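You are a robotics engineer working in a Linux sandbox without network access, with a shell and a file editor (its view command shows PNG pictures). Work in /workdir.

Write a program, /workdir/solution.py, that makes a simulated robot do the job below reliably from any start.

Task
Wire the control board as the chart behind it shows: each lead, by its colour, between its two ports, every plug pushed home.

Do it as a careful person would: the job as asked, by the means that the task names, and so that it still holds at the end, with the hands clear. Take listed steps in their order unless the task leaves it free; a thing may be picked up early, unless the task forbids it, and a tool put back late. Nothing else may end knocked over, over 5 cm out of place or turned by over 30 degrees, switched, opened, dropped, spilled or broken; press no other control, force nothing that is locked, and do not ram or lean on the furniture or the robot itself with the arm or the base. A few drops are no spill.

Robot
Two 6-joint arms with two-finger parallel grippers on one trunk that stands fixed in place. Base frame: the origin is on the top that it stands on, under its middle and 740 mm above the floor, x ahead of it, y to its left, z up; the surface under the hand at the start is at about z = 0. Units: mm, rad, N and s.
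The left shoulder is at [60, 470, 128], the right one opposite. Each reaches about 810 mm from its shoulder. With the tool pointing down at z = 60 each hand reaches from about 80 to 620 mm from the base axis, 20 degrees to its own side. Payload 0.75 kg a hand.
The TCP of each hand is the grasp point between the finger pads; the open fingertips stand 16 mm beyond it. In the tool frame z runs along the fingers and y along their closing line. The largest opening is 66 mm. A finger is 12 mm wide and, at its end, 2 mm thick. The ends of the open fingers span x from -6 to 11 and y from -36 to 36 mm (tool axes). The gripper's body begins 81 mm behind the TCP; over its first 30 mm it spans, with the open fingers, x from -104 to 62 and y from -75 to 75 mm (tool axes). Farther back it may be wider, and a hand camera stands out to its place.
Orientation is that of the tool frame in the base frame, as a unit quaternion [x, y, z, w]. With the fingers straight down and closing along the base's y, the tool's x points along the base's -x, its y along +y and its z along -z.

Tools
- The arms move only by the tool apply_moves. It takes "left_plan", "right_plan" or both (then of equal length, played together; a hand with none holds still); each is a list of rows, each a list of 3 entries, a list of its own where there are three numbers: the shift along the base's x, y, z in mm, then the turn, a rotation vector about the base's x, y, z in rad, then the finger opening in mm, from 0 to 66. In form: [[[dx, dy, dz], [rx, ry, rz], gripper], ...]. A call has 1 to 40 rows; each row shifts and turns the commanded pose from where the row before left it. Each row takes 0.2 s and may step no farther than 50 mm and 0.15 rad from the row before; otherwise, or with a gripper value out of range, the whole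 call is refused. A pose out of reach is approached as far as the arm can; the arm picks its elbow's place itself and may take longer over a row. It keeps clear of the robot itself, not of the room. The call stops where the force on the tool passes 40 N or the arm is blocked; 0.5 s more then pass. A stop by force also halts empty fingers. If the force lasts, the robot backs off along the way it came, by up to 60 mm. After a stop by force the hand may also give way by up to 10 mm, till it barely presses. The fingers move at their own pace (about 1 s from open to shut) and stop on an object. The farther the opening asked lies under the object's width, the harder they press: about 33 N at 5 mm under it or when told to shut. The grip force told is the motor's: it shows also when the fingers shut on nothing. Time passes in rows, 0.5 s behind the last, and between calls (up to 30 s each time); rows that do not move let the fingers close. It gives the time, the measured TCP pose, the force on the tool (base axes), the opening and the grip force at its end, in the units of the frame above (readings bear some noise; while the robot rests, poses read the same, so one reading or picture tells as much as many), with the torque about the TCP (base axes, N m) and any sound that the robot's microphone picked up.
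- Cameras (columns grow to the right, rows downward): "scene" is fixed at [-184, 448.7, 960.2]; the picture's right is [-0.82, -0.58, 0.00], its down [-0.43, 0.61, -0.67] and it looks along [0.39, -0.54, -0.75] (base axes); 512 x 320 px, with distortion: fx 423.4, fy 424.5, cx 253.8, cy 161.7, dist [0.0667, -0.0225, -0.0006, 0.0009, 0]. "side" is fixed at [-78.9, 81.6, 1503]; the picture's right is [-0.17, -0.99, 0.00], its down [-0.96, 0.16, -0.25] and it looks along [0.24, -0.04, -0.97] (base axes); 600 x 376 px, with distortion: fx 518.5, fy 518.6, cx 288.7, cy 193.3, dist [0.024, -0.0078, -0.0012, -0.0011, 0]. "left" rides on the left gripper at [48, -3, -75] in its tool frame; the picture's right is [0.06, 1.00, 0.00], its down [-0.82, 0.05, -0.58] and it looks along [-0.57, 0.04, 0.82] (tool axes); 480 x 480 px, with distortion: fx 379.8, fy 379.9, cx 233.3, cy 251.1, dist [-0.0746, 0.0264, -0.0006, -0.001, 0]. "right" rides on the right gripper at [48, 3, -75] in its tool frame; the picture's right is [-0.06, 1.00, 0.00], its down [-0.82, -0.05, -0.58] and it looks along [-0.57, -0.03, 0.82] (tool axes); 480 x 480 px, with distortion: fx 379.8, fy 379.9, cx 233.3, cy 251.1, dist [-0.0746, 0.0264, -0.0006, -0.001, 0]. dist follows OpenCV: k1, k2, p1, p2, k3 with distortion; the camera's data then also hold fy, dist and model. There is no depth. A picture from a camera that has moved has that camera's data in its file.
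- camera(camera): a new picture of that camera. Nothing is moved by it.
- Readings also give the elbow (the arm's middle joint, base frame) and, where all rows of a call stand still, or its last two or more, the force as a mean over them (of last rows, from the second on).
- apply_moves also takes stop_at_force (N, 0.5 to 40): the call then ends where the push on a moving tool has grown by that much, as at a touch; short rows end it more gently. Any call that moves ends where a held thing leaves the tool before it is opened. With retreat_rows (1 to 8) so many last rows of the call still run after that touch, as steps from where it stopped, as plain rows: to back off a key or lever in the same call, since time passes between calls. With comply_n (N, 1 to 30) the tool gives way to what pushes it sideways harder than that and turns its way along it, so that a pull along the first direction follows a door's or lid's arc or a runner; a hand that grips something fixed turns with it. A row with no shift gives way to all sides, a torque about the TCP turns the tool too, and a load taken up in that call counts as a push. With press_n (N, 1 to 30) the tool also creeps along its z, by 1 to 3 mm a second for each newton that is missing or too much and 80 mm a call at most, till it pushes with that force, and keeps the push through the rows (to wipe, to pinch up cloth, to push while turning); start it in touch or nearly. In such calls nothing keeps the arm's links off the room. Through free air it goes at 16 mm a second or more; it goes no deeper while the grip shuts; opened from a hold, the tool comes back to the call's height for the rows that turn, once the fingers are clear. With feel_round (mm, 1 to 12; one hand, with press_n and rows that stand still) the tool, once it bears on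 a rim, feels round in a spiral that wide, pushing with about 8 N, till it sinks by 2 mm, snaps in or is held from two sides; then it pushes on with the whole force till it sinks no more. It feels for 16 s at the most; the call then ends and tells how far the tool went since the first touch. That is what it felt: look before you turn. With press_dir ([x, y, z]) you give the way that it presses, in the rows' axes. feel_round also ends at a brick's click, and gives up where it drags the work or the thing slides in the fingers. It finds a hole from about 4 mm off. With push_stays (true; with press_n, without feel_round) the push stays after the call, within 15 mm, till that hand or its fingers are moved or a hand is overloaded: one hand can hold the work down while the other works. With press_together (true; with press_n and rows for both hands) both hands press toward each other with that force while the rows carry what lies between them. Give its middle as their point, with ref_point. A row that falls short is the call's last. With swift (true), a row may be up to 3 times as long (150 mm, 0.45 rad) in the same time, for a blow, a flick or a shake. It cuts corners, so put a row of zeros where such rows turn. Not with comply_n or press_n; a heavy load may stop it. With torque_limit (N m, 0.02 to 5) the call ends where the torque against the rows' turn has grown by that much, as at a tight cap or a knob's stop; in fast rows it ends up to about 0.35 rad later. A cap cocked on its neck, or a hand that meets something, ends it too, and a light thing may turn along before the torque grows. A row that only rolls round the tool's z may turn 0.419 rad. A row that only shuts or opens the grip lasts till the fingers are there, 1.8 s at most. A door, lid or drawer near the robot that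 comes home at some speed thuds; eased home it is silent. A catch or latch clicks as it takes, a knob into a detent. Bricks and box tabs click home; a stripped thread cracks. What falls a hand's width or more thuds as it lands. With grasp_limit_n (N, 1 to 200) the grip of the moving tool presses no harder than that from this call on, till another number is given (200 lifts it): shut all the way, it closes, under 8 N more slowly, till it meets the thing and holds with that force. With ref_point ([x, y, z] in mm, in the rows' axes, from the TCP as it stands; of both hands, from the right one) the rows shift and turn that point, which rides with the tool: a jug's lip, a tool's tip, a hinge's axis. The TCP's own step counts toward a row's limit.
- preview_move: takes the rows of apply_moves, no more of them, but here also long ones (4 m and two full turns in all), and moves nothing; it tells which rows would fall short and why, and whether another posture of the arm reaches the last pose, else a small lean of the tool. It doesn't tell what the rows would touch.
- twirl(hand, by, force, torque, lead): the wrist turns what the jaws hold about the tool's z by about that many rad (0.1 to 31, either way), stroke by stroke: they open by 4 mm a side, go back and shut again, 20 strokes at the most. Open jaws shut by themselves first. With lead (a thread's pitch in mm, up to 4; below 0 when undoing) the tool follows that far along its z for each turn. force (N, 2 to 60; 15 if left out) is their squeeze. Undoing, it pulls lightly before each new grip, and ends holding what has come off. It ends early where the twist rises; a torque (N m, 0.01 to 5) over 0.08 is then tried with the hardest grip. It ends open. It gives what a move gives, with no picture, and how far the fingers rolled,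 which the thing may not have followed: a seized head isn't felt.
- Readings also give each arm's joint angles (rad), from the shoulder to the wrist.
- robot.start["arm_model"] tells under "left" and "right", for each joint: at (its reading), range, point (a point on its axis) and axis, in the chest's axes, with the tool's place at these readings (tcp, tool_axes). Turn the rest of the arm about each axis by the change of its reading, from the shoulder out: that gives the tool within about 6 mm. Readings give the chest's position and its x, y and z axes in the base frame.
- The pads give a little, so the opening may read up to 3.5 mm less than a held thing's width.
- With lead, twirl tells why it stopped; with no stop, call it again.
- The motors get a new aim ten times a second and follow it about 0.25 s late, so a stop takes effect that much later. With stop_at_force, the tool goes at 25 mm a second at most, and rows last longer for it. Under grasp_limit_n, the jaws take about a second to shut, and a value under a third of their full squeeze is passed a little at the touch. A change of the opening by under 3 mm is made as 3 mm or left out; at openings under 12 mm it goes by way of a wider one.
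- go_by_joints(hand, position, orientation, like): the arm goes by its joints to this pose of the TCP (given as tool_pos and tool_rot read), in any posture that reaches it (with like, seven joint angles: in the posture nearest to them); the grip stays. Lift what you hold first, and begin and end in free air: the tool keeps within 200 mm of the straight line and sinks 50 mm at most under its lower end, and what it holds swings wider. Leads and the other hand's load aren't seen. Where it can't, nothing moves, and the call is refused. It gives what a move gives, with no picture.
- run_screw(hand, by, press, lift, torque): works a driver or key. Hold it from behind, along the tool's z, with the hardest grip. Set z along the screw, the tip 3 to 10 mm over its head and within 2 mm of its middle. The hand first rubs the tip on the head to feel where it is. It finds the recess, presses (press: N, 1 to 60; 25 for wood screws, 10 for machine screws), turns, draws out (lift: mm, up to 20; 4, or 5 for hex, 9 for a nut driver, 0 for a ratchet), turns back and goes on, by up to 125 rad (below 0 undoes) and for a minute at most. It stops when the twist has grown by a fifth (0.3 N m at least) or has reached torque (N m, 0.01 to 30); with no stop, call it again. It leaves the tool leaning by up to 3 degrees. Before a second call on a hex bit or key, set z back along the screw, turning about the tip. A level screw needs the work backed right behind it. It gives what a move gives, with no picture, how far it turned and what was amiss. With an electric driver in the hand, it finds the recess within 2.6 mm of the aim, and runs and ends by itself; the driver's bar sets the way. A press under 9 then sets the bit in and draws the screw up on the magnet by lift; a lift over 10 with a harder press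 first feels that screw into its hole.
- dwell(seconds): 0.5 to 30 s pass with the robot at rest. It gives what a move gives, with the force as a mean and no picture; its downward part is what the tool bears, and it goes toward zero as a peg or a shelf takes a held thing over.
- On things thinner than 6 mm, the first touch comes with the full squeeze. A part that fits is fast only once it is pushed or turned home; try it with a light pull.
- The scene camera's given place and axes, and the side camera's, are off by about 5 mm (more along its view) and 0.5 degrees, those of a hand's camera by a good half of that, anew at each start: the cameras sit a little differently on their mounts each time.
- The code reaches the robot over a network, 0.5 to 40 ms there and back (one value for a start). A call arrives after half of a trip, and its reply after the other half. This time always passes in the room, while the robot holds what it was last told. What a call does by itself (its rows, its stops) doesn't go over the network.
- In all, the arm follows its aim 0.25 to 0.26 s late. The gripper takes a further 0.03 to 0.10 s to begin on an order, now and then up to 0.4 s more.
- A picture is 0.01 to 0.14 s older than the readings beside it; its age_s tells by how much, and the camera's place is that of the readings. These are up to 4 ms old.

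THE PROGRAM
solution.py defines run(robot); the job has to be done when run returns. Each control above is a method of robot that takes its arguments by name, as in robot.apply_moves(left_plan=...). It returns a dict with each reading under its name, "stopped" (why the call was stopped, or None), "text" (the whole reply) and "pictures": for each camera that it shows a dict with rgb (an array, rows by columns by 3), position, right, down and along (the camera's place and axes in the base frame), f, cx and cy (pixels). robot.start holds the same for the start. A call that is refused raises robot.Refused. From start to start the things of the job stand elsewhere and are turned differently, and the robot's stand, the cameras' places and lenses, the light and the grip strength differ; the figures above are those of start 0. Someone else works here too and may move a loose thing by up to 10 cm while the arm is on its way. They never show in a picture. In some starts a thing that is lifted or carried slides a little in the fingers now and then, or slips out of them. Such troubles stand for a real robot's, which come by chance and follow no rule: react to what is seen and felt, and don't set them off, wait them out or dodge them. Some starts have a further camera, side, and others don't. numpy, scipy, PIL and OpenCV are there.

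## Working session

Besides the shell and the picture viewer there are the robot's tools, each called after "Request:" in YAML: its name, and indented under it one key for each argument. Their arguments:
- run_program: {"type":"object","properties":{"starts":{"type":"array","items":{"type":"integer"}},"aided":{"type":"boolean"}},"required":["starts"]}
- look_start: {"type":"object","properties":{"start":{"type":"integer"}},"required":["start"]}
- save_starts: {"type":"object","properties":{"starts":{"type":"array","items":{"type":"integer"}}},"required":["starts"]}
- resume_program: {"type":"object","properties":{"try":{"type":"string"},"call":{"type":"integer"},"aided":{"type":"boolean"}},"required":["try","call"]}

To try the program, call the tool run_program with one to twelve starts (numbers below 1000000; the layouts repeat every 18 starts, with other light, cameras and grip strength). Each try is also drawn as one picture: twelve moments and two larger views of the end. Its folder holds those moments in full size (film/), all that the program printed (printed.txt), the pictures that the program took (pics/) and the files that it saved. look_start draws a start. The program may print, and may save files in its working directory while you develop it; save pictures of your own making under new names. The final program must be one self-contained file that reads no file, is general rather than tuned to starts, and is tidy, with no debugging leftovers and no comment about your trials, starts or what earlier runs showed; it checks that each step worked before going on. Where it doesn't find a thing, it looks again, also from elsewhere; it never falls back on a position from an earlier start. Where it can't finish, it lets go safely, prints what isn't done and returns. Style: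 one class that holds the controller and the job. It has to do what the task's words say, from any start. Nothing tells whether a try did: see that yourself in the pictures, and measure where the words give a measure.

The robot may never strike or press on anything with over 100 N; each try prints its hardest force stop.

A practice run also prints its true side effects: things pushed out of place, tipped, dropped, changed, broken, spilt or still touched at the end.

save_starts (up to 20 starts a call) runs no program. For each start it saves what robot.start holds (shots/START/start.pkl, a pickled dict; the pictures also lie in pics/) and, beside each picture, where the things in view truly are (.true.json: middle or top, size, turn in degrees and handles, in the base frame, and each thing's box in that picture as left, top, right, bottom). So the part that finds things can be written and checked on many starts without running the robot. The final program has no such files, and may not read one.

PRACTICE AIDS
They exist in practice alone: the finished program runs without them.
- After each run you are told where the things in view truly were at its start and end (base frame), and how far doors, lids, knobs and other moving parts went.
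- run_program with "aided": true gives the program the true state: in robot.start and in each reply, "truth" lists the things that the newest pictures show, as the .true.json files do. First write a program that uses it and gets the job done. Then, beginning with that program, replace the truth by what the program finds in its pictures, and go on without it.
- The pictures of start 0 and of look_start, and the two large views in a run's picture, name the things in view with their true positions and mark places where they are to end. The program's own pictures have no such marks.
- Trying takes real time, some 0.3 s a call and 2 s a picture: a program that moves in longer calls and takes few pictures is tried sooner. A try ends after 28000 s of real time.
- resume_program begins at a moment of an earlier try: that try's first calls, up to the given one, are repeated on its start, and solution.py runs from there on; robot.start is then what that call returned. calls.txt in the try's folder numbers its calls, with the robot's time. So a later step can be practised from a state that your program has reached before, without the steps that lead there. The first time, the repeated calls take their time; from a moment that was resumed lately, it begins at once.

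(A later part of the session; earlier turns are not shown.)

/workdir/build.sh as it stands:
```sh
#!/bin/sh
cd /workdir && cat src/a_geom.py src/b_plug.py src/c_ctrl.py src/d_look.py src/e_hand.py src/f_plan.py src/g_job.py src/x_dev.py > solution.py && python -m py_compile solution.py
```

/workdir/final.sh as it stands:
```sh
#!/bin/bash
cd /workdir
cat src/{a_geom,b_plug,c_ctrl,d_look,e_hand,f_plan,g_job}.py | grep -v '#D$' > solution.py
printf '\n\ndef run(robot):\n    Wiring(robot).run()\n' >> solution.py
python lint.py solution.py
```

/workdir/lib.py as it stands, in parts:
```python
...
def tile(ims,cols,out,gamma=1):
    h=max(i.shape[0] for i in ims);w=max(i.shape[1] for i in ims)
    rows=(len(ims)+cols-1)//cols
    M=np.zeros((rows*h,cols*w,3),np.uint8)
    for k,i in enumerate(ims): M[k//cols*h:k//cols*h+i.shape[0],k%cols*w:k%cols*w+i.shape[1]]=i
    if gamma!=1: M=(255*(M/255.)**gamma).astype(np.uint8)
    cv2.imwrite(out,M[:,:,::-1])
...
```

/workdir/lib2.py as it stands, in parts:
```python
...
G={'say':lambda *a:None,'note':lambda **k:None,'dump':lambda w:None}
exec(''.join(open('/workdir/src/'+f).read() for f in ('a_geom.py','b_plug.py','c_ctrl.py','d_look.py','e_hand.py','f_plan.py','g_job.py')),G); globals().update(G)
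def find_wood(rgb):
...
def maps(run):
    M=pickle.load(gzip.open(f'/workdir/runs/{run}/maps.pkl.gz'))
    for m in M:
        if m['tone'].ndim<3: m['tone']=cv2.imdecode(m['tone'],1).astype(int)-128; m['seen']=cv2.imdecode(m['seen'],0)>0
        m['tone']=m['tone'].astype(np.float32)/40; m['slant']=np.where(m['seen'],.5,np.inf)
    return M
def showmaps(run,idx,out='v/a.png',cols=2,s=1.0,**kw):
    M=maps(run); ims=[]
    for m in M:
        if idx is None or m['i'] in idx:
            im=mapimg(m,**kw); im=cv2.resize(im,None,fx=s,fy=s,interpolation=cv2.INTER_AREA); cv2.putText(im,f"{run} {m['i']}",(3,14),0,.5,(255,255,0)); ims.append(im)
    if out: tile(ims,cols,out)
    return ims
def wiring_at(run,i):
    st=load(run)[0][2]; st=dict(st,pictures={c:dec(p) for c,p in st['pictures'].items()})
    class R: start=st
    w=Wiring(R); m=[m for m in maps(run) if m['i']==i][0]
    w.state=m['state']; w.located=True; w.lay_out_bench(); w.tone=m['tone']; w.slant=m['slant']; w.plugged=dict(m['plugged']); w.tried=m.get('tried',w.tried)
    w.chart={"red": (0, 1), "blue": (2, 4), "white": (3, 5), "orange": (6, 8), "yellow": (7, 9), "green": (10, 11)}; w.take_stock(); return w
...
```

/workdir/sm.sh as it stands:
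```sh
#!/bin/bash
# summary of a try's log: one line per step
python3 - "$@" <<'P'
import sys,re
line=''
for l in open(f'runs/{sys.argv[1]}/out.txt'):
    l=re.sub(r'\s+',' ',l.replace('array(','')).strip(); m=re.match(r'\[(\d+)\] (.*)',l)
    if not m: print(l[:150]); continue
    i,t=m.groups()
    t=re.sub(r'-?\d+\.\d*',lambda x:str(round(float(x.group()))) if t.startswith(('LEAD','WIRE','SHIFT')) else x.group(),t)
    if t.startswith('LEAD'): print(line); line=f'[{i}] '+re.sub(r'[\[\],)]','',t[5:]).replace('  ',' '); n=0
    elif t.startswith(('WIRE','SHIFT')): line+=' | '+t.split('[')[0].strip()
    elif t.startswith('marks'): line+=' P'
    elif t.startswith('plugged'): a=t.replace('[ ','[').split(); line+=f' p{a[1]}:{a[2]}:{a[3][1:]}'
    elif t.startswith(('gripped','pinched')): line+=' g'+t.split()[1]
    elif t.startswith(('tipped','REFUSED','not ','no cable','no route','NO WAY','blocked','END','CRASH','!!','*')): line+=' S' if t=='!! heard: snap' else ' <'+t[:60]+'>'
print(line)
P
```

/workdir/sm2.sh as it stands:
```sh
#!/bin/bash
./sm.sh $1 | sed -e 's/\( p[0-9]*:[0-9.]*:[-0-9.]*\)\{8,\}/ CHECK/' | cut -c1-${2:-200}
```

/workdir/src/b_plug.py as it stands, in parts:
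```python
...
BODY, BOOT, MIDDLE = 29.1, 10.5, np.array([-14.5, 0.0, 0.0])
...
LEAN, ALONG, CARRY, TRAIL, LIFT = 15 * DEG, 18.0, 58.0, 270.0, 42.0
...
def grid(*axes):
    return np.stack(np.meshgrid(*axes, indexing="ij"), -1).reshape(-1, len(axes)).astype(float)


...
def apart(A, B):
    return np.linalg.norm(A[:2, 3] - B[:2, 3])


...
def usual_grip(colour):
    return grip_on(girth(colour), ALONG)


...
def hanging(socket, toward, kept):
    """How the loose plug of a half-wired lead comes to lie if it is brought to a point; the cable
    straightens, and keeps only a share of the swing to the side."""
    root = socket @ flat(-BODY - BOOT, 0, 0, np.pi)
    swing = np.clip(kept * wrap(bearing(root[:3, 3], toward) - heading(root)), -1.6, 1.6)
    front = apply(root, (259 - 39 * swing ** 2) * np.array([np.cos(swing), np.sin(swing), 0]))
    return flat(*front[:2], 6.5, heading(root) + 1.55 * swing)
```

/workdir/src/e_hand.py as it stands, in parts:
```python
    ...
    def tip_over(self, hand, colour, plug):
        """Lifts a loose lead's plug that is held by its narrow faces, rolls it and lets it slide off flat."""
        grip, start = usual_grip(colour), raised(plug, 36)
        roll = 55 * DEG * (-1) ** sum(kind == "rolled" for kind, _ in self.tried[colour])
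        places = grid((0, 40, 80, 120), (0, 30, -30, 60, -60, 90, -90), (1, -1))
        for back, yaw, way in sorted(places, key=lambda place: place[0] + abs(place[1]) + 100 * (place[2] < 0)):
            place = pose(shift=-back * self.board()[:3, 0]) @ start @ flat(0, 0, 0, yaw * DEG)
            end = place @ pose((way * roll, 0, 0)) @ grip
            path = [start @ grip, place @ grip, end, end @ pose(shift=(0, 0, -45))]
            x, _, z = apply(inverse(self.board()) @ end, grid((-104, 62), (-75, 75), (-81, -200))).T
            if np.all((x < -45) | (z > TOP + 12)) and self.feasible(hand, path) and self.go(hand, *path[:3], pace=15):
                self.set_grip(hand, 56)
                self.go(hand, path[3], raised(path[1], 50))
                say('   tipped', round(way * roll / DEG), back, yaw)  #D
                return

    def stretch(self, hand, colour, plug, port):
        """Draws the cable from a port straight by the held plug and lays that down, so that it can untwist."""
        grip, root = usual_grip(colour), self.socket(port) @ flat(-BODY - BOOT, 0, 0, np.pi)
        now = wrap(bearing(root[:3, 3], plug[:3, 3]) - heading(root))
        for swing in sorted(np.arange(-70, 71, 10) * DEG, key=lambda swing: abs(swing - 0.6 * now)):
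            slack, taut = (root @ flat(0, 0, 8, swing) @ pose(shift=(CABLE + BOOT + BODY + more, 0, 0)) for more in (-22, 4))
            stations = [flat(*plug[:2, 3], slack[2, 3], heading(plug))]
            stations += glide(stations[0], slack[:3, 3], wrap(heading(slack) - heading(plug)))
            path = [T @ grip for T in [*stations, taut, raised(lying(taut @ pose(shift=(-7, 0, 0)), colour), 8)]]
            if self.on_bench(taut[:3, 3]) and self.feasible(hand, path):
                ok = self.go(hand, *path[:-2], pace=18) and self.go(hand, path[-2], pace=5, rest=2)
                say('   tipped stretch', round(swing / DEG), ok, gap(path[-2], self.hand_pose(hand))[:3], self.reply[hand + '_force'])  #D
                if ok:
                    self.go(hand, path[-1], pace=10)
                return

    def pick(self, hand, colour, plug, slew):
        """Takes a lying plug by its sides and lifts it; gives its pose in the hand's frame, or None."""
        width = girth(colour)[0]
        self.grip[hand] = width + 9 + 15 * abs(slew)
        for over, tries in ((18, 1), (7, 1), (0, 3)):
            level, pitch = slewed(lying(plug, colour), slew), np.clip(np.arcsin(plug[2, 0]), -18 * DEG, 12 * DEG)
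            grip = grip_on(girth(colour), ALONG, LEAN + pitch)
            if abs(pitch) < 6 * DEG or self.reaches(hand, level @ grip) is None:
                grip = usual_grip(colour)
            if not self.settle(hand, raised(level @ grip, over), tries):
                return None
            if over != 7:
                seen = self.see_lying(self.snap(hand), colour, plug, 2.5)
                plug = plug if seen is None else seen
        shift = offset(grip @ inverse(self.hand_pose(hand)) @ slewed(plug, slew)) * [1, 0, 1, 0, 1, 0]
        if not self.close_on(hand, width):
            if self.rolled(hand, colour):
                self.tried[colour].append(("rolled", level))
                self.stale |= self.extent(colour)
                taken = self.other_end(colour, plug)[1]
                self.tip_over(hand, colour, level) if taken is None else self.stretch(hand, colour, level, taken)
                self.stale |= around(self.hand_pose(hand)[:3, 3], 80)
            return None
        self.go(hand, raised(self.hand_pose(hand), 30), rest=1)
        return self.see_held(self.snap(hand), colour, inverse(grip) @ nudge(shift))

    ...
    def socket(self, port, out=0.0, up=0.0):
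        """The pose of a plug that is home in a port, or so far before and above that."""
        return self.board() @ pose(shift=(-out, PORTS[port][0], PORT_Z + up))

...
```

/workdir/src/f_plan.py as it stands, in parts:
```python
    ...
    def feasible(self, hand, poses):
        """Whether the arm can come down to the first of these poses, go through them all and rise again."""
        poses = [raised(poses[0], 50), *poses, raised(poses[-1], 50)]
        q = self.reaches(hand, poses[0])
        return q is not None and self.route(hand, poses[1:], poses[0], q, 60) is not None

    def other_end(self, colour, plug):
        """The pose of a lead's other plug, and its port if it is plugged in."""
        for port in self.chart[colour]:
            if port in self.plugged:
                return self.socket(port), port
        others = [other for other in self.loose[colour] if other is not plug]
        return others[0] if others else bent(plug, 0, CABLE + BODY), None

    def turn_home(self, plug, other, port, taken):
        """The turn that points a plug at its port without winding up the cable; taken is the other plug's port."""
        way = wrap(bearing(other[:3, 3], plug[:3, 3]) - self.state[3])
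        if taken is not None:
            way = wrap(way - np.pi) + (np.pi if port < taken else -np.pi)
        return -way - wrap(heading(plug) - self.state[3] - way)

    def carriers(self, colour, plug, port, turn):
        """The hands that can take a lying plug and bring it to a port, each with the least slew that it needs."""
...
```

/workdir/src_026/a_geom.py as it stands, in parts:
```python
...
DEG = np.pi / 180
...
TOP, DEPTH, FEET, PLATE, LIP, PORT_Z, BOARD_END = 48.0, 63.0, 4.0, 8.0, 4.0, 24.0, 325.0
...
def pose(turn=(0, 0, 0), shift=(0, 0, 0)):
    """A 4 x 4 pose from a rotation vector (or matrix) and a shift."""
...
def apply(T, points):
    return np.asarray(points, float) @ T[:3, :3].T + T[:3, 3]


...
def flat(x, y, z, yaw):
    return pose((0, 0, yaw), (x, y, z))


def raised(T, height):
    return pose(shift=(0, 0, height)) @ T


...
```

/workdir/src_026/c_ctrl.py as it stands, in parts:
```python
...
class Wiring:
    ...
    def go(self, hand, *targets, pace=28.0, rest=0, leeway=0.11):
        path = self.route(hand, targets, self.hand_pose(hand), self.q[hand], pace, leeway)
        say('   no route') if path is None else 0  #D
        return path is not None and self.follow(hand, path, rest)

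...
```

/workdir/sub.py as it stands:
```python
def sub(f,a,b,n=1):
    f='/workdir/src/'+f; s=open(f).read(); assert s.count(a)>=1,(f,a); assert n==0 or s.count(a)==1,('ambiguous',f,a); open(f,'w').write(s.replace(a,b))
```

View /workdir/v/a.png

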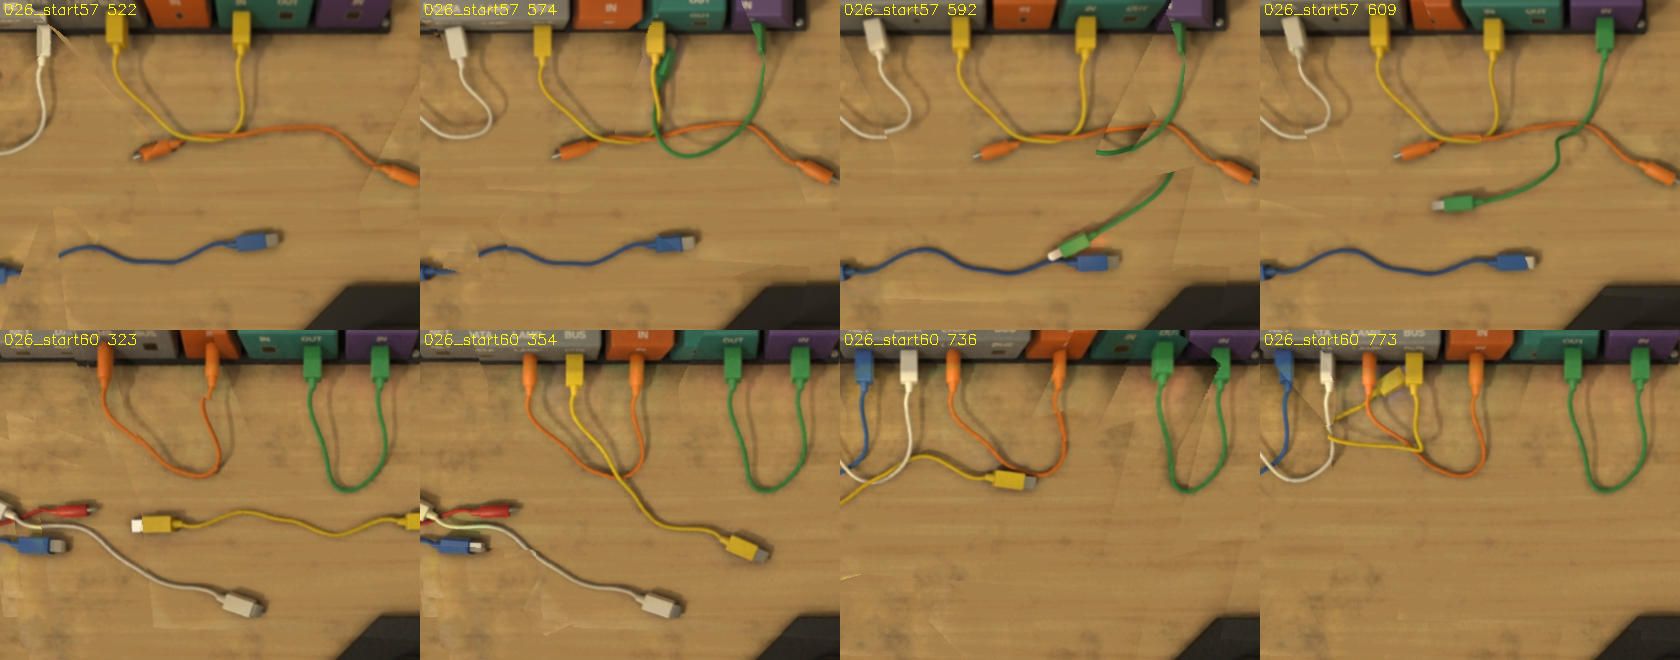

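```bash
cd /workdir && python - <<'E'
from sub import sub
s=open('src/e_hand.py').read(); a=s.index('    def stretch('); b=s.index('    def pick('); open('src/e_hand.py','w').write(s[:a]+s[b:])
sub('e_hand.py','''                taken = self.other_end(colour, plug)[1]
                self.tip_over(hand, colour, level) if taken is None else self.stretch(hand, colour, level, taken)
''','''                self.tip_over(hand, colour, level)
''')
sub('e_hand.py','''"""Lifts a loose lead's plug that is held by its narrow faces, rolls it and lets it slide off flat."""
        grip, start = usual_grip(colour), raised(plug, 36)
''','''"""Lifts a plug that is held by its narrow faces, rolls it and lets it slide off flat."""
        grip, start = usual_grip(colour), raised(plug, 36)
        other, taken = self.other_end(colour, plug)
        tether = np.inf if taken is None else max(apart(plug, other) + 1, TRAIL)
''')
sub('e_hand.py','''            if np.all((x < -45) | (z > TOP + 12)) and self.feasible(hand, path) and self.go(hand, *path[:3], pace=15):
''','''            clear = np.all(z > np.interp(x, (-170, -130), (10, TOP + 12))) and apart(place, other) < tether
            if clear and self.feasible(hand, path) and self.go(hand, *path[:3], pace=15):
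''')
E
python - <<'E'
from lib2 import *
for way in (1,-1):
  end=flat(-120,0,42.5,90*DEG)@pose((way*55*DEG,0,0))@usual_grip('green'); print(apply(end,grid((-104,62),(-75,75),(-81,-200))).round())
E
```

```text
[[  19.   69.   48.]
 [ 113.   38.  114.]
 [ -67.   69.  171.]
 [  27.   38.  237.]
 [ -16.  -92.   24.]
 [  78. -123.   90.]
 [-102.  -92.  147.]
 [  -8. -123.  213.]]
[[-173.   69.  171.]
 [-267.   38.  237.]
 [-259.   69.   48.]
 [-353.   38.  114.]
 [-138.  -92.  147.]
 [-232. -123.  213.]
 [-224.  -92.   24.]
 [-318. -123.   90.]]
```

```bash
cd /workdir && ./final.sh && ./build.sh
```

```text
1921 lines; longest 138 ; over 120: 30
```

Request:
run_program:
  starts: [113,114,115,116,118,119,121,122,126,127,129,135]
  aided: true

```text
start 113: the program ran to its end; ended at 1032 s after 688 calls; force stops 0; side effects: none; picture: runs/031_start113/film.png
truly, at the start (base frame, mm): red lead middle [242.0, 37.0, 3.0]; red plug middle [239.0, 168.0, 6.0], turned 1.0 degrees; red plug middle [246.0, -94.0, 6.0], turned -179.0 degrees; blue lead middle [122.0, -15.0, 3.0]; blue plug middle [164.0, 110.0, 7.0], turned -19.0 degrees; blue plug middle [79.0, -141.0, 7.0], turned 161.0 degrees; white lead middle [294.0, 56.0, 3.0]; white plug middle [285.0, 186.0, 6.0], turned 4.0 degrees; white plug middle [304.0, -74.0, 6.0], turned -176.0 degrees; orange lead middle [323.0, -319.0, 4.0]; orange plug middle [339.0, -188.0, 6.0], turned -3.0 degrees; orange plug middle [324.0, -449.0, 6.0], turned 177.0 degrees; yellow lead middle [288.0, -431.0, 3.0]; yellow plug middle [329.0, -305.0, 7.0], turned -18.0 degrees; yellow plug middle [246.0, -557.0, 7.0], turned 162.0 degrees; green lead middle [202.0, -339.0, 3.0]
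truly, at the end (base frame, mm): red lead middle [284.0, 100.0, 14.0]; red plug middle [355.0, 142.0, 23.0], turned -90.0 degrees; red plug middle [355.0, 82.0, 24.0], turned -88.0 degrees; blue lead middle [288.0, -25.0, 17.0]; blue plug middle [357.0, 41.0, 24.0], turned -90.0 degrees; blue plug middle [357.0, -77.0, 24.0], turned -90.0 degrees; white lead middle [286.0, -76.0, 15.0]; white plug middle [355.0, -18.0, 24.0], turned -90.0 degrees; white plug middle [356.0, -119.0, 24.0], turned -90.0 degrees; orange lead middle [286.0, -220.0, 14.0]; orange plug middle [356.0, -161.0, 23.0], turned -91.0 degrees; orange plug middle [356.0, -262.0, 24.0], turned -91.0 degrees; yellow lead middle [288.0, -268.0, 17.0]; yellow plug middle [357.0, -203.0, 24.0], turned -91.0 degrees; yellow plug middle [357.0, -321.0, 24.0], turned -91.0 degrees; green lead middle [283.0, -400.0, 17.0]
All leads are wired.

start 114: the program ran to its end; ended at 889 s after 599 calls; force stops 0; side effects: none; picture: runs/031_start114/film.png
truly, at the start (base frame, mm): red lead middle [291.0, 22.0, 3.0]; red plug middle [302.0, 152.0, 6.0], turned -5.0 degrees; red plug middle [279.0, -108.0, 6.0], turned 175.0 degrees; blue lead middle [245.0, 45.0, 3.0]; blue plug middle [255.0, 177.0, 7.0], turned -4.0 degrees; blue plug middle [235.0, -87.0, 7.0], turned 176.0 degrees; white lead middle [332.0, 12.0, 3.0]; white plug middle [335.0, 142.0, 6.0], turned -1.0 degrees; white plug middle [329.0, -119.0, 6.0], turned 179.0 degrees; orange lead middle [372.0, -378.0, 3.0]; orange plug middle [349.0, -249.0, 6.0], turned 10.0 degrees; orange plug middle [395.0, -507.0, 6.0], turned -170.0 degrees; yellow lead middle [257.0, -339.0, 3.0]; yellow plug middle [255.0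, -206.0, 7.0], turned 1.0 degrees; yellow plug middle [258.0, -471.0, 7.0], turned -179.0 degrees; green lead middle [327.0, -339.0, 3.0]
truly, at the end (base frame, mm): red lead middle [334.0, 101.0, 14.0]; red plug middle [406.0, 142.0, 23.0], turned -89.0 degrees; red plug middle [406.0, 83.0, 23.0], turned -89.0 degrees; blue lead middle [338.0, -25.0, 17.0]; blue plug middle [407.0, 41.0, 24.0], turned -90.0 degrees; blue plug middle [407.0, -77.0, 24.0], turned -90.0 degrees; white lead middle [336.0, -76.0, 15.0]; white plug middle [406.0, -18.0, 24.0], turned -90.0 degrees; white plug middle [406.0, -119.0, 24.0], turned -90.0 degrees; orange lead middle [338.0, -224.0, 15.0]; orange plug middle [406.0, -161.0, 24.0], turned -90.0 degrees; orange plug middle [405.0, -262.0, 24.0], turned -90.0 degrees; yellow lead middle [338.0, -269.0, 18.0]; yellow plug middle [408.0, -203.0, 24.0], turned -90.0 degrees; yellow plug middle [407.0, -321.0, 24.0], turned -90.0 degrees; green lead middle [332.0, -398.0, 15.0]
All leads are wired.

start 115: the program ran to its end; ended at 986 s after 697 calls; force stops 0; side effects: none; picture: runs/031_start115/film.png
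truly, at the start (base frame, mm): red lead middle [227.0, 176.0, 3.0]; red plug middle [230.0, 307.0, 6.0], turned -2.0 degrees; red plug middle [223.0, 46.0, 6.0], turned 178.0 degrees; blue lead middle [154.0, 34.0, 3.0]; blue plug middle [165.0, 166.0, 7.0], turned -5.0 degrees; blue plug middle [142.0, -98.0, 7.0], turned 175.0 degrees; white lead middle [290.0, 132.0, 3.0]; white plug middle [301.0, 262.0, 6.0], turned -5.0 degrees; white plug middle [278.0, 2.0, 6.0], turned 175.0 degrees; orange lead middle [316.0, -274.0, 3.0]; orange plug middle [305.0, -144.0, 6.0], turned 5.0 degrees; orange plug middle [328.0, -404.0, 6.0], turned -175.0 degrees; yellow lead middle [172.0, -143.0, 3.0]; yellow plug middle [172.0, -10.0, 7.0], turned 0.0 degrees; yellow plug middle [173.0, -275.0, 7.0], turned -180.0 degrees; green lead middle [242.0, -230.0, 3.0]
truly, at the end (base frame, mm): red lead middle [283.0, 202.0, 19.0]; red plug middle [356.0, 242.0, 24.0], turned -91.0 degrees; red plug middle [355.0, 183.0, 25.0], turned -91.0 degrees; blue lead middle [288.0, 74.0, 18.0]; blue plug middle [357.0, 141.0, 24.0], turned -90.0 degrees; blue plug middle [357.0, 23.0, 24.0], turned -88.0 degrees; white lead middle [286.0, 24.0, 16.0]; white plug middle [355.0, 82.0, 24.0], turned -90.0 degrees; white plug middle [356.0, -19.0, 24.0], turned -90.0 degrees; orange lead middle [286.0, -117.0, 16.0]; orange plug middle [355.0, -61.0, 23.0], turned -91.0 degrees; orange plug middle [356.0, -162.0, 24.0], turned -90.0 degrees; yellow lead middle [288.0, -168.0, 18.0]; yellow plug middle [357.0, -103.0, 24.0], turned -90.0 degrees; yellow plug middle [357.0, -221.0, 24.0], turned -91.0 degrees; green lead middle [282.0, -299.0, 17.0]
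All leads are wired.

start 116: the program ran to its end; ended at 921 s after 604 calls; force stops 0; side effects: none; picture: runs/031_start116/film.png
truly, at the start (base frame, mm): red lead middle [290.0, 134.0, 3.0]; red plug middle [287.0, 265.0, 6.0], turned 1.0 degrees; red plug middle [293.0, 4.0, 6.0], turned -179.0 degrees; blue lead middle [174.0, 92.0, 3.0]; blue plug middle [197.0, 222.0, 7.0], turned -10.0 degrees; blue plug middle [150.0, -39.0, 7.0], turned 170.0 degrees; white lead middle [361.0, 187.0, 3.0]; white plug middle [366.0, 317.0, 6.0], turned -2.0 degrees; white plug middle [355.0, 56.0, 6.0], turned 178.0 degrees; orange lead middle [336.0, -160.0, 4.0]; orange plug middle [354.0, -32.0, 6.0], turned -7.0 degrees; orange plug middle [334.0, -286.0, 7.0], turned -172.0 degrees; yellow lead middle [183.0, -199.0, 3.0]; yellow plug middle [237.0, -77.0, 7.0], turned -24.0 degrees; yellow plug middle [129.0, -320.0, 7.0], turned 156.0 degrees; green lead middle [308.0, -249.0, 4.0]
truly, at the end (base frame, mm): red lead middle [334.0, 200.0, 13.0]; red plug middle [406.0, 242.0, 24.0], turned -90.0 degrees; red plug middle [405.0, 182.0, 23.0], turned -88.0 degrees; blue lead middle [337.0, 74.0, 22.0]; blue plug middle [407.0, 141.0, 24.0], turned -89.0 degrees; blue plug middle [407.0, 23.0, 24.0], turned -90.0 degrees; white lead middle [336.0, 24.0, 24.0]; white plug middle [405.0, 82.0, 24.0], turned -90.0 degrees; white plug middle [405.0, -19.0, 24.0], turned -90.0 degrees; orange lead middle [340.0, -127.0, 16.0]; orange plug middle [406.0, -62.0, 24.0], turned -88.0 degrees; orange plug middle [406.0, -162.0, 24.0], turned -89.0 degrees; yellow lead middle [338.0, -169.0, 18.0]; yellow plug middle [407.0, -103.0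, 24.0], turned -90.0 degrees; yellow plug middle [407.0, -221.0, 24.0], turned -91.0 degrees; green lead middle [332.0, -295.0, 14.0]
All leads are wired.

start 118: the program ran to its end; ended at 969 s after 656 calls; force stops 1, the hardest at 40 N; side effects: none; picture: runs/031_start118/film.png
truly, at the start (base frame, mm): red lead middle [360.0, 182.0, 4.0]; red plug middle [350.0, 314.0, 6.0], turned 8.0 degrees; red plug middle [387.0, 55.0, 6.0], turned -173.0 degrees; blue lead middle [155.0, 58.0, 3.0]; blue plug middle [109.0, 181.0, 7.0], turned 18.0 degrees; blue plug middle [191.0, -71.0, 7.0], turned -162.0 degrees; white lead middle [372.0, 76.0, 3.0]; white plug middle [365.0, 206.0, 6.0], turned 3.0 degrees; white plug middle [378.0, -55.0, 6.0], turned -177.0 degrees; orange lead middle [314.0, -142.0, 3.0]; orange plug middle [285.0, -14.0, 6.0], turned 13.0 degrees; orange plug middle [343.0, -269.0, 6.0], turned -167.0 degrees; yellow lead middle [199.0, -90.0, 5.0]; yellow plug middle [146.0, 30.0, 7.0], turned 22.0 degrees; yellow plug middle [244.0, -216.0, 7.0], turned -158.0 degrees; green lead middle [281.0, -215.0, 3.0]
truly, at the end (base frame, mm): red lead middle [334.0, 203.0, 13.0]; red plug middle [406.0, 242.0, 24.0], turned -90.0 degrees; red plug middle [406.0, 183.0, 24.0], turned -89.0 degrees; blue lead middle [338.0, 74.0, 17.0]; blue plug middle [407.0, 141.0, 24.0], turned -89.0 degrees; blue plug middle [407.0, 23.0, 24.0], turned -89.0 degrees; white lead middle [335.0, 26.0, 14.0]; white plug middle [406.0, 82.0, 24.0], turned -90.0 degrees; white plug middle [405.0, -19.0, 24.0], turned -89.0 degrees; orange lead middle [336.0, -119.0, 16.0]; orange plug middle [406.0, -60.0, 24.0], turned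 -92.0 degrees; orange plug middle [406.0, -162.0, 24.0], turned -91.0 degrees; yellow lead middle [338.0, -168.0, 19.0]; yellow plug middle [407.0, -103.0, 24.0], turned -91.0 degrees; yellow plug middle [407.0, -221.0, 24.0], turned -90.0 degrees; green lead middle [333.0, -301.0, 17.0]
All leads are wired.

start 119: the program ran to its end; ended at 840 s after 600 calls; force stops 0; side effects: none; picture: runs/031_start119/film.png
truly, at the start (base frame, mm): red lead middle [309.0, 215.0, 3.0]; red plug middle [338.0, 342.0, 6.0], turned -13.0 degrees; red plug middle [281.0, 87.0, 6.0], turned 167.0 degrees; blue lead middle [185.0, 112.0, 3.0]; blue plug middle [178.0, 244.0, 7.0], turned 3.0 degrees; blue plug middle [192.0, -21.0, 7.0], turned -177.0 degrees; white lead middle [371.0, 195.0, 3.0]; white plug middle [373.0, 326.0, 6.0], turned -1.0 degrees; white plug middle [368.0, 65.0, 6.0], turned 179.0 degrees; orange lead middle [351.0, -194.0, 3.0]; orange plug middle [336.0, -64.0, 6.0], turned 7.0 degrees; orange plug middle [367.0, -324.0, 6.0], turned -173.0 degrees; yellow lead middle [227.0, -98.0, 3.0]; yellow plug middle [242.0, 34.0, 7.0], turned -7.0 degrees; yellow plug middle [211.0, -230.0, 7.0], turned 173.0 degrees; green lead middle [245.0, -178.0, 3.0]
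truly, at the end (base frame, mm): red lead middle [334.0, 250.0, 16.0]; red plug middle [406.0, 292.0, 24.0], turned -90.0 degrees; red plug middle [406.0, 233.0, 24.0], turned -89.0 degrees; blue lead middle [338.0, 125.0, 17.0]; blue plug middle [407.0, 191.0, 24.0], turned -90.0 degrees; blue plug middle [407.0, 73.0, 23.0], turned -90.0 degrees; white lead middle [336.0, 74.0, 15.0]; white plug middle [405.0, 132.0, 24.0], turned -90.0 degrees; white plug middle [405.0, 31.0, 24.0], turned -90.0 degrees; orange lead middle [337.0, -69.0, 14.0]; orange plug middle [405.0, -10.0, 23.0], turned -91.0 degrees; orange plug middle [406.0, -111.0, 24.0], turned -91.0 degrees; yellow lead middle [338.0, -119.0, 18.0]; yellow plug middle [408.0, -53.0, 24.0], turned -90.0 degrees; yellow plug middle [407.0, -171.0, 24.0], turned -91.0 degrees; green lead middle [332.0, -250.0, 17.0]
All leads are wired.

start 121: the program ran to its end; ended at 1099 s after 740 calls; force stops 0; side effects: none; picture: runs/031_start121/film.png
truly, at the start (base frame, mm): red lead middle [281.0, 115.0, 3.0]; red plug middle [278.0, 246.0, 6.0], turned 1.0 degrees; red plug middle [285.0, -15.0, 6.0], turned -179.0 degrees; blue lead middle [169.0, 101.0, 3.0]; blue plug middle [187.0, 232.0, 7.0], turned -8.0 degrees; blue plug middle [151.0, -31.0, 7.0], turned 172.0 degrees; white lead middle [334.0, 118.0, 3.0]; white plug middle [340.0, 249.0, 6.0], turned -3.0 degrees; white plug middle [328.0, -12.0, 6.0], turned 177.0 degrees; orange lead middle [391.0, -177.0, 3.0]; orange plug middle [386.0, -46.0, 6.0], turned 2.0 degrees; orange plug middle [394.0, -307.0, 6.0], turned -178.0 degrees; yellow lead middle [198.0, -236.0, 3.0]; yellow plug middle [155.0, -110.0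, 7.0], turned 19.0 degrees; yellow plug middle [241.0, -361.0, 7.0], turned -161.0 degrees; green lead middle [324.0, -234.0, 3.0]
truly, at the end (base frame, mm): red lead middle [334.0, 201.0, 15.0]; red plug middle [406.0, 242.0, 24.0], turned -90.0 degrees; red plug middle [406.0, 183.0, 23.0], turned -89.0 degrees; blue lead middle [338.0, 74.0, 18.0]; blue plug middle [407.0, 141.0, 24.0], turned -90.0 degrees; blue plug middle [407.0, 23.0, 24.0], turned -89.0 degrees; white lead middle [336.0, 25.0, 15.0]; white plug middle [405.0, 82.0, 24.0], turned -90.0 degrees; white plug middle [405.0, -19.0, 23.0], turned -91.0 degrees; orange lead middle [336.0, -116.0, 15.0]; orange plug middle [406.0, -61.0, 24.0], turned -90.0 degrees; orange plug middle [406.0, -162.0, 24.0], turned -90.0 degrees; yellow lead middle [338.0, -169.0, 18.0]; yellow plug middle [408.0, -103.0, 24.0], turned -90.0 degrees; yellow plug middle [408.0, -221.0, 24.0], turned -90.0 degrees; green lead middle [332.0, -300.0, 17.0]
All leads are wired.

start 122: the program ran to its end; ended at 1091 s after 773 calls; force stops 0; side effects: none; picture: runs/031_start122/film.png
truly, at the start (base frame, mm): red lead middle [294.0, 162.0, 3.0]; red plug middle [288.0, 293.0, 6.0], turned 3.0 degrees; red plug middle [300.0, 32.0, 6.0], turned -177.0 degrees; blue lead middle [164.0, 82.0, 3.0]; blue plug middle [167.0, 215.0, 7.0], turned -2.0 degrees; blue plug middle [160.0, -50.0, 7.0], turned 178.0 degrees; white lead middle [348.0, 147.0, 3.0]; white plug middle [357.0, 277.0, 6.0], turned -4.0 degrees; white plug middle [339.0, 17.0, 6.0], turned 176.0 degrees; orange lead middle [394.0, -266.0, 3.0]; orange plug middle [391.0, -135.0, 6.0], turned 1.0 degrees; orange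 plug middle [396.0, -397.0, 6.0], turned -179.0 degrees; yellow lead middle [196.0, -229.0, 3.0]; yellow plug middle [211.0, -98.0, 7.0], turned -7.0 degrees; yellow plug middle [180.0, -361.0, 7.0], turned 173.0 degrees; green lead middle [295.0, -247.0, 3.0]
truly, at the end (base frame, mm): red lead middle [334.0, 200.0, 14.0]; red plug middle [405.0, 242.0, 23.0], turned -89.0 degrees; red plug middle [406.0, 183.0, 24.0], turned -89.0 degrees; blue lead middle [338.0, 74.0, 18.0]; blue plug middle [407.0, 141.0, 24.0], turned -89.0 degrees; blue plug middle [407.0, 23.0, 24.0], turned -89.0 degrees; white lead middle [336.0, 24.0, 15.0]; white plug middle [406.0, 82.0, 24.0], turned -90.0 degrees; white plug middle [405.0, -19.0, 24.0], turned -90.0 degrees; orange lead middle [336.0, -119.0, 14.0]; orange plug middle [405.0, -61.0, 23.0], turned -91.0 degrees; orange plug middle [406.0, -162.0, 24.0], turned -91.0 degrees; yellow lead middle [338.0, -169.0, 18.0]; yellow plug middle [407.0, -103.0, 24.0], turned -90.0 degrees; yellow plug middle [407.0, -221.0, 24.0], turned -90.0 degrees; green lead middle [332.0, -300.0, 17.0]
All leads are wired.

start 126: the program ran to its end; ended at 893 s after 616 calls; force stops 0; side effects: none; picture: runs/031_start126/film.png
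truly, at the start (base frame, mm): red lead middle [329.0, -38.0, 3.0]; red plug middle [325.0, 93.0, 6.0], turned 2.0 degrees; red plug middle [333.0, -168.0, 6.0], turned -178.0 degrees; blue lead middle [178.0, -41.0, 3.0]; blue plug middle [159.0, 90.0, 7.0], turned 8.0 degrees; blue plug middle [197.0, -172.0, 7.0], turned -172.0 degrees; white lead middle [378.0, -72.0, 3.0]; white plug middle [366.0, 58.0, 6.0], turned 5.0 degrees; white plug middle [389.0, -202.0, 6.0], turned -175.0 degrees; orange lead middle [346.0, -389.0, 3.0]; orange plug middle [346.0, -259.0, 6.0], turned 0.0 degrees; orange plug middle [345.0, -520.0, 6.0], turned 180.0 degrees; yellow lead middle [248.0, -290.0, 3.0]; yellow plug middle [250.0, -158.0, 7.0], turned -1.0 degrees; yellow plug middle [246.0, -423.0, 7.0], turned 179.0 degrees; green lead middle [305.0, -408.0, 3.0]
truly, at the end (base frame, mm): red lead middle [334.0, 51.0, 13.0]; red plug middle [406.0, 92.0, 24.0], turned -90.0 degrees; red plug middle [405.0, 33.0, 23.0], turned -89.0 degrees; blue lead middle [338.0, -75.0, 17.0]; blue plug middle [407.0, -9.0, 24.0], turned -90.0 degrees; blue plug middle [407.0, -127.0, 24.0], turned -90.0 degrees; white lead middle [336.0, -127.0, 16.0]; white plug middle [406.0, -68.0, 24.0], turned -90.0 degrees; white plug middle [406.0, -169.0, 24.0], turned -90.0 degrees; orange lead middle [336.0, -268.0, 15.0]; orange plug middle [406.0, -211.0, 24.0], turned -90.0 degrees; orange plug middle [406.0, -312.0, 24.0], turned -90.0 degrees; yellow lead middle [338.0, -319.0, 17.0]; yellow plug middle [408.0, -253.0, 24.0], turned -90.0 degrees; yellow plug middle [408.0, -371.0, 24.0], turned -90.0 degrees; green lead middle [333.0, -451.0, 16.0]
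All leads are wired.

start 127: the program ran to its end; ended at 1086 s after 711 calls; force stops 1, the hardest at 40 N; side effects: none; picture: runs/031_start127/film.png
truly, at the start (base frame, mm): red lead middle [258.0, 214.0, 3.0]; red plug middle [207.0, 334.0, 6.0], turned 19.0 degrees; red plug middle [326.0, 103.0, 6.0], turned -143.0 degrees; blue lead middle [139.0, 168.0, 3.0]; blue plug middle [126.0, 300.0, 7.0], turned 6.0 degrees; blue plug middle [152.0, 36.0, 7.0], turned -174.0 degrees; white lead middle [264.0, 231.0, 5.0]; white plug middle [296.0, 357.0, 6.0], turned -19.0 degrees; white plug middle [263.0, 103.0, 6.0], turned -172.0 degrees; orange lead middle [333.0, -208.0, 3.0]; orange plug middle [323.0, -77.0, 6.0], turned 4.0 degrees; orange plug middle [343.0, -338.0, 6.0], turned -176.0 degrees; yellow lead middle [110.0, -107.0, 3.0]; yellow plug middle [105.0, 25.0, 7.0], turned 2.0 degrees; yellow plug middle [116.0, -239.0, 7.0], turned -178.0 degrees; green lead middle [233.0, -103.0, 3.0]
truly, at the end (base frame, mm): red lead middle [285.0, 250.0, 12.0]; red plug middle [355.0, 292.0, 23.0], turned -89.0 degrees; red plug middle [356.0, 233.0, 24.0], turned -89.0 degrees; blue lead middle [288.0, 124.0, 18.0]; blue plug middle [357.0, 191.0, 24.0], turned -89.0 degrees; blue plug middle [357.0, 73.0, 24.0], turned -90.0 degrees; white lead middle [286.0, 74.0, 15.0]; white plug middle [355.0, 132.0, 23.0], turned -90.0 degrees; white plug middle [355.0, 31.0, 24.0], turned -90.0 degrees; orange lead middle [286.0, -68.0, 14.0]; orange plug middle [356.0, -11.0, 24.0], turned -91.0 degrees; orange plug middle [356.0, -111.0, 24.0], turned -91.0 degrees; yellow lead middle [288.0, -118.0, 18.0]; yellow plug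 middle [357.0, -53.0, 24.0], turned -91.0 degrees; yellow plug middle [357.0, -171.0, 24.0], turned -91.0 degrees; green lead middle [282.0, -250.0, 17.0]
All leads are wired.

start 129: the program ran to its end; ended at 894 s after 581 calls; force stops 0; side effects: none; picture: runs/031_start129/film.png
truly, at the start (base frame, mm): red lead middle [330.0, 20.0, 3.0]; red plug middle [380.0, 141.0, 6.0], turned -22.0 degrees; red plug middle [281.0, -101.0, 6.0], turned 158.0 degrees; blue lead middle [161.0, -51.0, 3.0]; blue plug middle [138.0, 79.0, 7.0], turned 10.0 degrees; blue plug middle [185.0, -182.0, 7.0], turned -170.0 degrees; white lead middle [363.0, 85.0, 4.0]; white plug middle [354.0, 217.0, 6.0], turned 7.0 degrees; white plug middle [384.0, -43.0, 6.0], turned -173.0 degrees; orange lead middle [361.0, -260.0, 3.0]; orange plug middle [362.0, -130.0, 6.0], turned 0.0 degrees; orange plug middle [360.0, -391.0, 6.0], turned 180.0 degrees; yellow lead middle [322.0, -302.0, 3.0]; yellow plug middle [321.0, -170.0, 7.0], turned 0.0 degrees; yellow plug middle [323.0, -435.0, 7.0], turned -180.0 degrees; green lead middle [373.0, -389.0, 3.0]
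truly, at the end (base frame, mm): red lead middle [334.0, 100.0, 16.0]; red plug middle [405.0, 142.0, 25.0], turned -89.0 degrees; red plug middle [406.0, 83.0, 23.0], turned -89.0 degrees; blue lead middle [338.0, -26.0, 18.0]; blue plug middle [407.0, 41.0, 24.0], turned -89.0 degrees; blue plug middle [408.0, -77.0, 24.0], turned -90.0 degrees; white lead middle [334.0, -71.0, 15.0]; white plug middle [405.0, -18.0, 24.0], turned -90.0 degrees; white plug middle [405.0, -119.0, 23.0], turned -91.0 degrees; orange lead middle [336.0, -218.0, 14.0]; orange plug middle [406.0, -161.0, 24.0], turned -90.0 degrees; orange plug middle [406.0, -262.0, 24.0], turned -91.0 degrees; yellow lead middle [338.0, -269.0, 19.0]; yellow plug middle [407.0, -203.0, 24.0], turned -91.0 degrees; yellow plug middle [408.0, -321.0, 24.0], turned -90.0 degrees; green lead middle [332.0, -398.0, 17.0]
All leads are wired.

start 135: the program ran to its end; ended at 2454 s after 1476 calls; force stops 0; side effects: none; picture: runs/031_start135/film.png
truly, at the start (base frame, mm): red lead middle [250.0, 166.0, 3.0]; red plug middle [239.0, 296.0, 6.0], turned 5.0 degrees; red plug middle [261.0, 36.0, 6.0], turned -175.0 degrees; blue lead middle [153.0, 130.0, 3.0]; blue plug middle [161.0, 262.0, 7.0], turned -3.0 degrees; blue plug middle [145.0, -2.0, 7.0], turned 177.0 degrees; white lead middle [335.0, 182.0, 3.0]; white plug middle [334.0, 312.0, 6.0], turned 1.0 degrees; white plug middle [337.0, 51.0, 6.0], turned -179.0 degrees; orange lead middle [294.0, -190.0, 3.0]; orange plug middle [305.0, -61.0, 6.0], turned -2.0 degrees; orange plug middle [286.0, -319.0, 6.0], turned -179.0 degrees; yellow lead middle [185.0, -165.0, 3.0]; yellow plug middle [185.0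, -32.0, 7.0], turned 0.0 degrees; yellow plug middle [185.0, -297.0, 7.0], turned -180.0 degrees; green lead middle [297.0, -217.0, 5.0]
truly, at the end (base frame, mm): red lead middle [284.0, 250.0, 16.0]; red plug middle [356.0, 292.0, 24.0], turned -89.0 degrees; red plug middle [356.0, 233.0, 24.0], turned -89.0 degrees; blue lead middle [288.0, 124.0, 18.0]; blue plug middle [357.0, 191.0, 24.0], turned -89.0 degrees; blue plug middle [357.0, 73.0, 24.0], turned -90.0 degrees; white lead middle [286.0, 74.0, 15.0]; white plug middle [355.0, 132.0, 24.0], turned -90.0 degrees; white plug middle [355.0, 31.0, 23.0], turned -90.0 degrees; orange lead middle [286.0, -69.0, 14.0]; orange plug middle [356.0, -11.0, 24.0], turned -90.0 degrees; orange plug middle [355.0, -112.0, 23.0], turned -90.0 degrees; yellow lead middle [302.0, -134.0, 28.0]; yellow plug middle [357.0, -53.0, 24.0], turned -89.0 degrees; yellow plug middle [358.0, -171.0, 24.0], turned -90.0 degrees; green lead middle [263.0, -213.0, 24.0]
Not done: leads not wired or not home: green
```

```bash
cd /workdir; ./sm2.sh 031_start135 400 | sed -E 's/ p[0-9]+:[0-9.]+:[-0-9.]+//g' | cut -c1-150 | sed -n 5,48p
```

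```text
[172] green -16 -360 -72 -122 -92 102 t 311 | WIRE 108 right 10 0 g14.9 P S
[204] green 0 -376 -36 t 354 | SHIFT 164 right 5 inf g2.5
[223] green -284 -253 -180 t 403 | SHIFT 137 right 5 inf g2.5
[241] green -286 -205 162 t 442 | SHIFT 137 right 5 inf g2.8
[259] green -290 -233 174 t 483 | SHIFT 140 right 5 inf g2.8
[277] green -286 -188 162 t 524 <NO WAY inf None>
[279] green -286 -188 162 t 527 | SHIFT 231 right UNPLUG g14.9 <!! heard: pop> <blocked [ 2.2 3.3 10.9] [0.7, 2.1, 14.0]>
[300] green -303 -187 -132 -126 43 48 t 571 | WIRE 158 right 10 0 g13.0
[320] green -149 56 66 -316 -177 -132 t 605 | SHIFT 45 left 5 inf g2.5
[344] green -334 -186 -120 -106 -14 24 t 668 | WIRE 128 right 10 0 g11.8
[363] green -334 -187 -120 -106 -16 24 t 704 | WIRE 248 right 10 0 <not takeable True>
[369] orange -62 -62 78 -96 -351 -108 t 722 | WIRE 53 right 6 0 g11.5 P S
[435] orange -147 -224 -96 t 802 | WIRE 55 right 8 0 g11.5 P S
[474] red -139 4 -102 -133 294 96 t 862 | WIRE 43 left 0 0 g11.5 P S
[507] red -163 81 -102 t 904 | WIRE 55 left 1 0 g11.5 P S
[542] yellow -184 -320 -96 -183 -33 84 t 951 | WIRE 75 right 9 0 g14.9 P S
[574] yellow -206 -8 114 t 997 | WIRE 65 right 7 0 g14.9 P S
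[609] blue -227 -27 -96 -208 266 84 t 1046 | WIRE 56 left 2 0 g14.9 P P S
[654] blue -225 23 -132 t 1096 | WIRE 68 left 4 0 g14.9 P P S
[704] green -290 -162 174 -110 -23 96 t 1165 | WIRE 126 right 10 0 g14.9 P S
[739] green -233 -226 174 t 1208 | SHIFT 146 right 5 inf g2.5
[756] green -240 -177 156 t 1243 | SHIFT 148 right 5 inf g2.2
[770] green -240 -157 150 t 1271 | SHIFT 148 right 5 inf g2.5
[790] green -240 -278 -156 t 1314 | SHIFT 157 right 5 inf g2.2
[810] green -239 -135 144 t 1355 <NO WAY inf None>
[814] green -238 -134 144 t 1361 | SHIFT 170 right UNPLUG g14.9 <!! heard: pop>
[832] green -144 -334 -84 -121 -115 126 t 1391 | WIRE 242 right 11 0 g11.8
[850] green -120 -115 126 -143 -329 -84 t 1421 | WIRE 361 right 11 0 g11.8
[868] green -119 -116 126 -142 -330 -84 t 1451 | WIRE 482 right 11 0 g11.8
[886] green -122 -114 126 -142 -322 -78 t 1485 | WIRE 480 right 11 0 <not takeable True> CHECK <blocked [-1.2 2.1 7.6] [-4.2, 0.3, 12.3]>
[962] green -146 -314 -78 -122 -116 126 t 1580 | WIRE 366 right 11 0 <not takeable True>
[966] green -145 -316 -78 -120 -117 126 t 1598 | WIRE 485 right 11 0 <not takeable True>
[970] green -145 -318 -78 -121 -116 126 t 1612 | SHIFT 403 right 16 726 g11.8
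[984] green -85 -324 -54 -121 -119 126 t 1639 | WIRE 113 right 11 0 <not takeable True>
[988] green -121 -116 126 -82 -334 -60 t 1650 | WIRE 201 right 11 0 <not takeable True>
[992] green -121 -116 126 -85 -329 -60 t 1665 | WIRE 320 right 11 0 g11.8
[1007] green -121 -115 126 -88 -319 -54 t 1692 | WIRE 354 right 11 0 g11.8
[1023] green -120 -116 126 -91 -316 -54 t 1715 | WIRE 356 right 11 0 g11.8
[1041] green -91 -315 -54 -122 -116 126 t 1738 | WIRE 476 right 11 0 g11.8
[1055] green -89 -311 -48 -119 -117 126 t 1761 | WIRE 475 right 11 0 g11.8
[1070] green -93 -311 -48 -121 -116 126 t 1783 | SHIFT 418 right 16 596 g11.8
[1086] green -122 -115 126 -138 -327 -84 t 1813 | WIRE 722 right 11 0 <not takeable True>
[1090] green -142 -330 -90 -122 -116 126 t 1826 | SHIFT 435 right 5 839 g0.9 g0.6
[1112] green -68 -334 -48 -121 -114 126 t 1862 | WIRE 105 right 11 0 <not takeable True>
```

```bash
cd /workdir && python -c "
from lib2 import *
ims=showmaps('031_start135',[204,223,279,300,344,704,814,832],out=None,x0=-370,x1=30,y0=-410,y1=90,s=.8)
tile(ims,4,'v/a.png')"; grep -E "^\[(279|814)\]" runs/031_start135/out.txt | cut -c1-150; cat > t_swing.py <<'E'
from lib2 import *
for run,i in [a.split(':') for a in sys.argv[1:]]:
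    i=maps(run)[0]['i']; w=wiring_at(run,i); print(run,w.state[:4].round()); w.plugged={}
    for col,ports in w.chart.items():
        for first in ports:
            w.plugged={first:col}; S=w.socket(first); root=S@flat(-BODY-BOOT,0,0,np.pi); s=''
            for sw in range(-90,91,10):
                T=hanging(S,apply(root,(100*np.cos(sw*DEG),100*np.sin(sw*DEG),0)),1); p=sum(ports)-first
                c=w.carriers(col,T,p,w.turn_home(T,S,p,first)); s+=('.' if not c else 'LR'[c[0][0]=='right'] if c[0][1]==0 else 'lr'[c[0][0]=='right'])
            print('  ',col[:3],first,s,end='')
        print()
E
python t_swing.py 031_start135:0 031_start113:0 031_start126:0
```

```text
[279] LEAD green [array([-285.8, -187.6,  162.3])] t 527.1
[279]  SHIFT 231 right UNPLUG [-130.   40.]
[814] LEAD green [array([-238.1, -134.2,  144.2])] t 1360.6
[814]  SHIFT 170 right UNPLUG [-130. -360.]
031_start135 [375.  10.   0.  -0.]
   red 0 ..........LLLLLLLLL   red 1 LLL................
   blu 2 ......LLLLLLLLLLLLL   blu 4 LLLLl..............
   whi 3 .....lLLL....LLLLLL   whi 5 LLLLl..............
   ora 6 ..............rRRRR   ora 8 LLLLR.....rRRr.....
   yel 7 ..............rRRRR   yel 9 RRRRRR...RRRRr.....
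   gre 10 ...............RRRR   gre 11 RRRRRRRRRR.........
031_start113 [ 367. -141.   -0.   -0.]
   red 0 .....lLLL....LLLLLL   red 1 LLLLLl.............
   blu 2 ...............RRRR   blu 4 LLLLl.......rr.....
   whi 3 ..............rRRRR   whi 5 LLLL.......rRr.....
   ora 6 .............rRRRRR   ora 8 RRRRRRRRRR.........
   yel 7 ...............RRRR   yel 9 RRRRRRRRR..........
   gre 10 ................RRR   gre 11 RRRRRR.............
031_start126 [ 424. -188.    0.    0.]
   red 0 .....lLLLLlLLLLLLLL   red 1 LLLLLl.............
   blu 2 .............rRRRRR   blu 4 LLLLlRRRRRRRRr.....
   whi 3 .............rRRRRR   whi 5 RRRRRRRRRRRRr......
   ora 6 ............rRRRRRR   ora 8 RRRRRRRRR..........
   yel 7 ..............RRRRR   yel 9 RRRRRRRR...........
   gre 10 ..............RRRRR   gre 11 RRRRR..............
```

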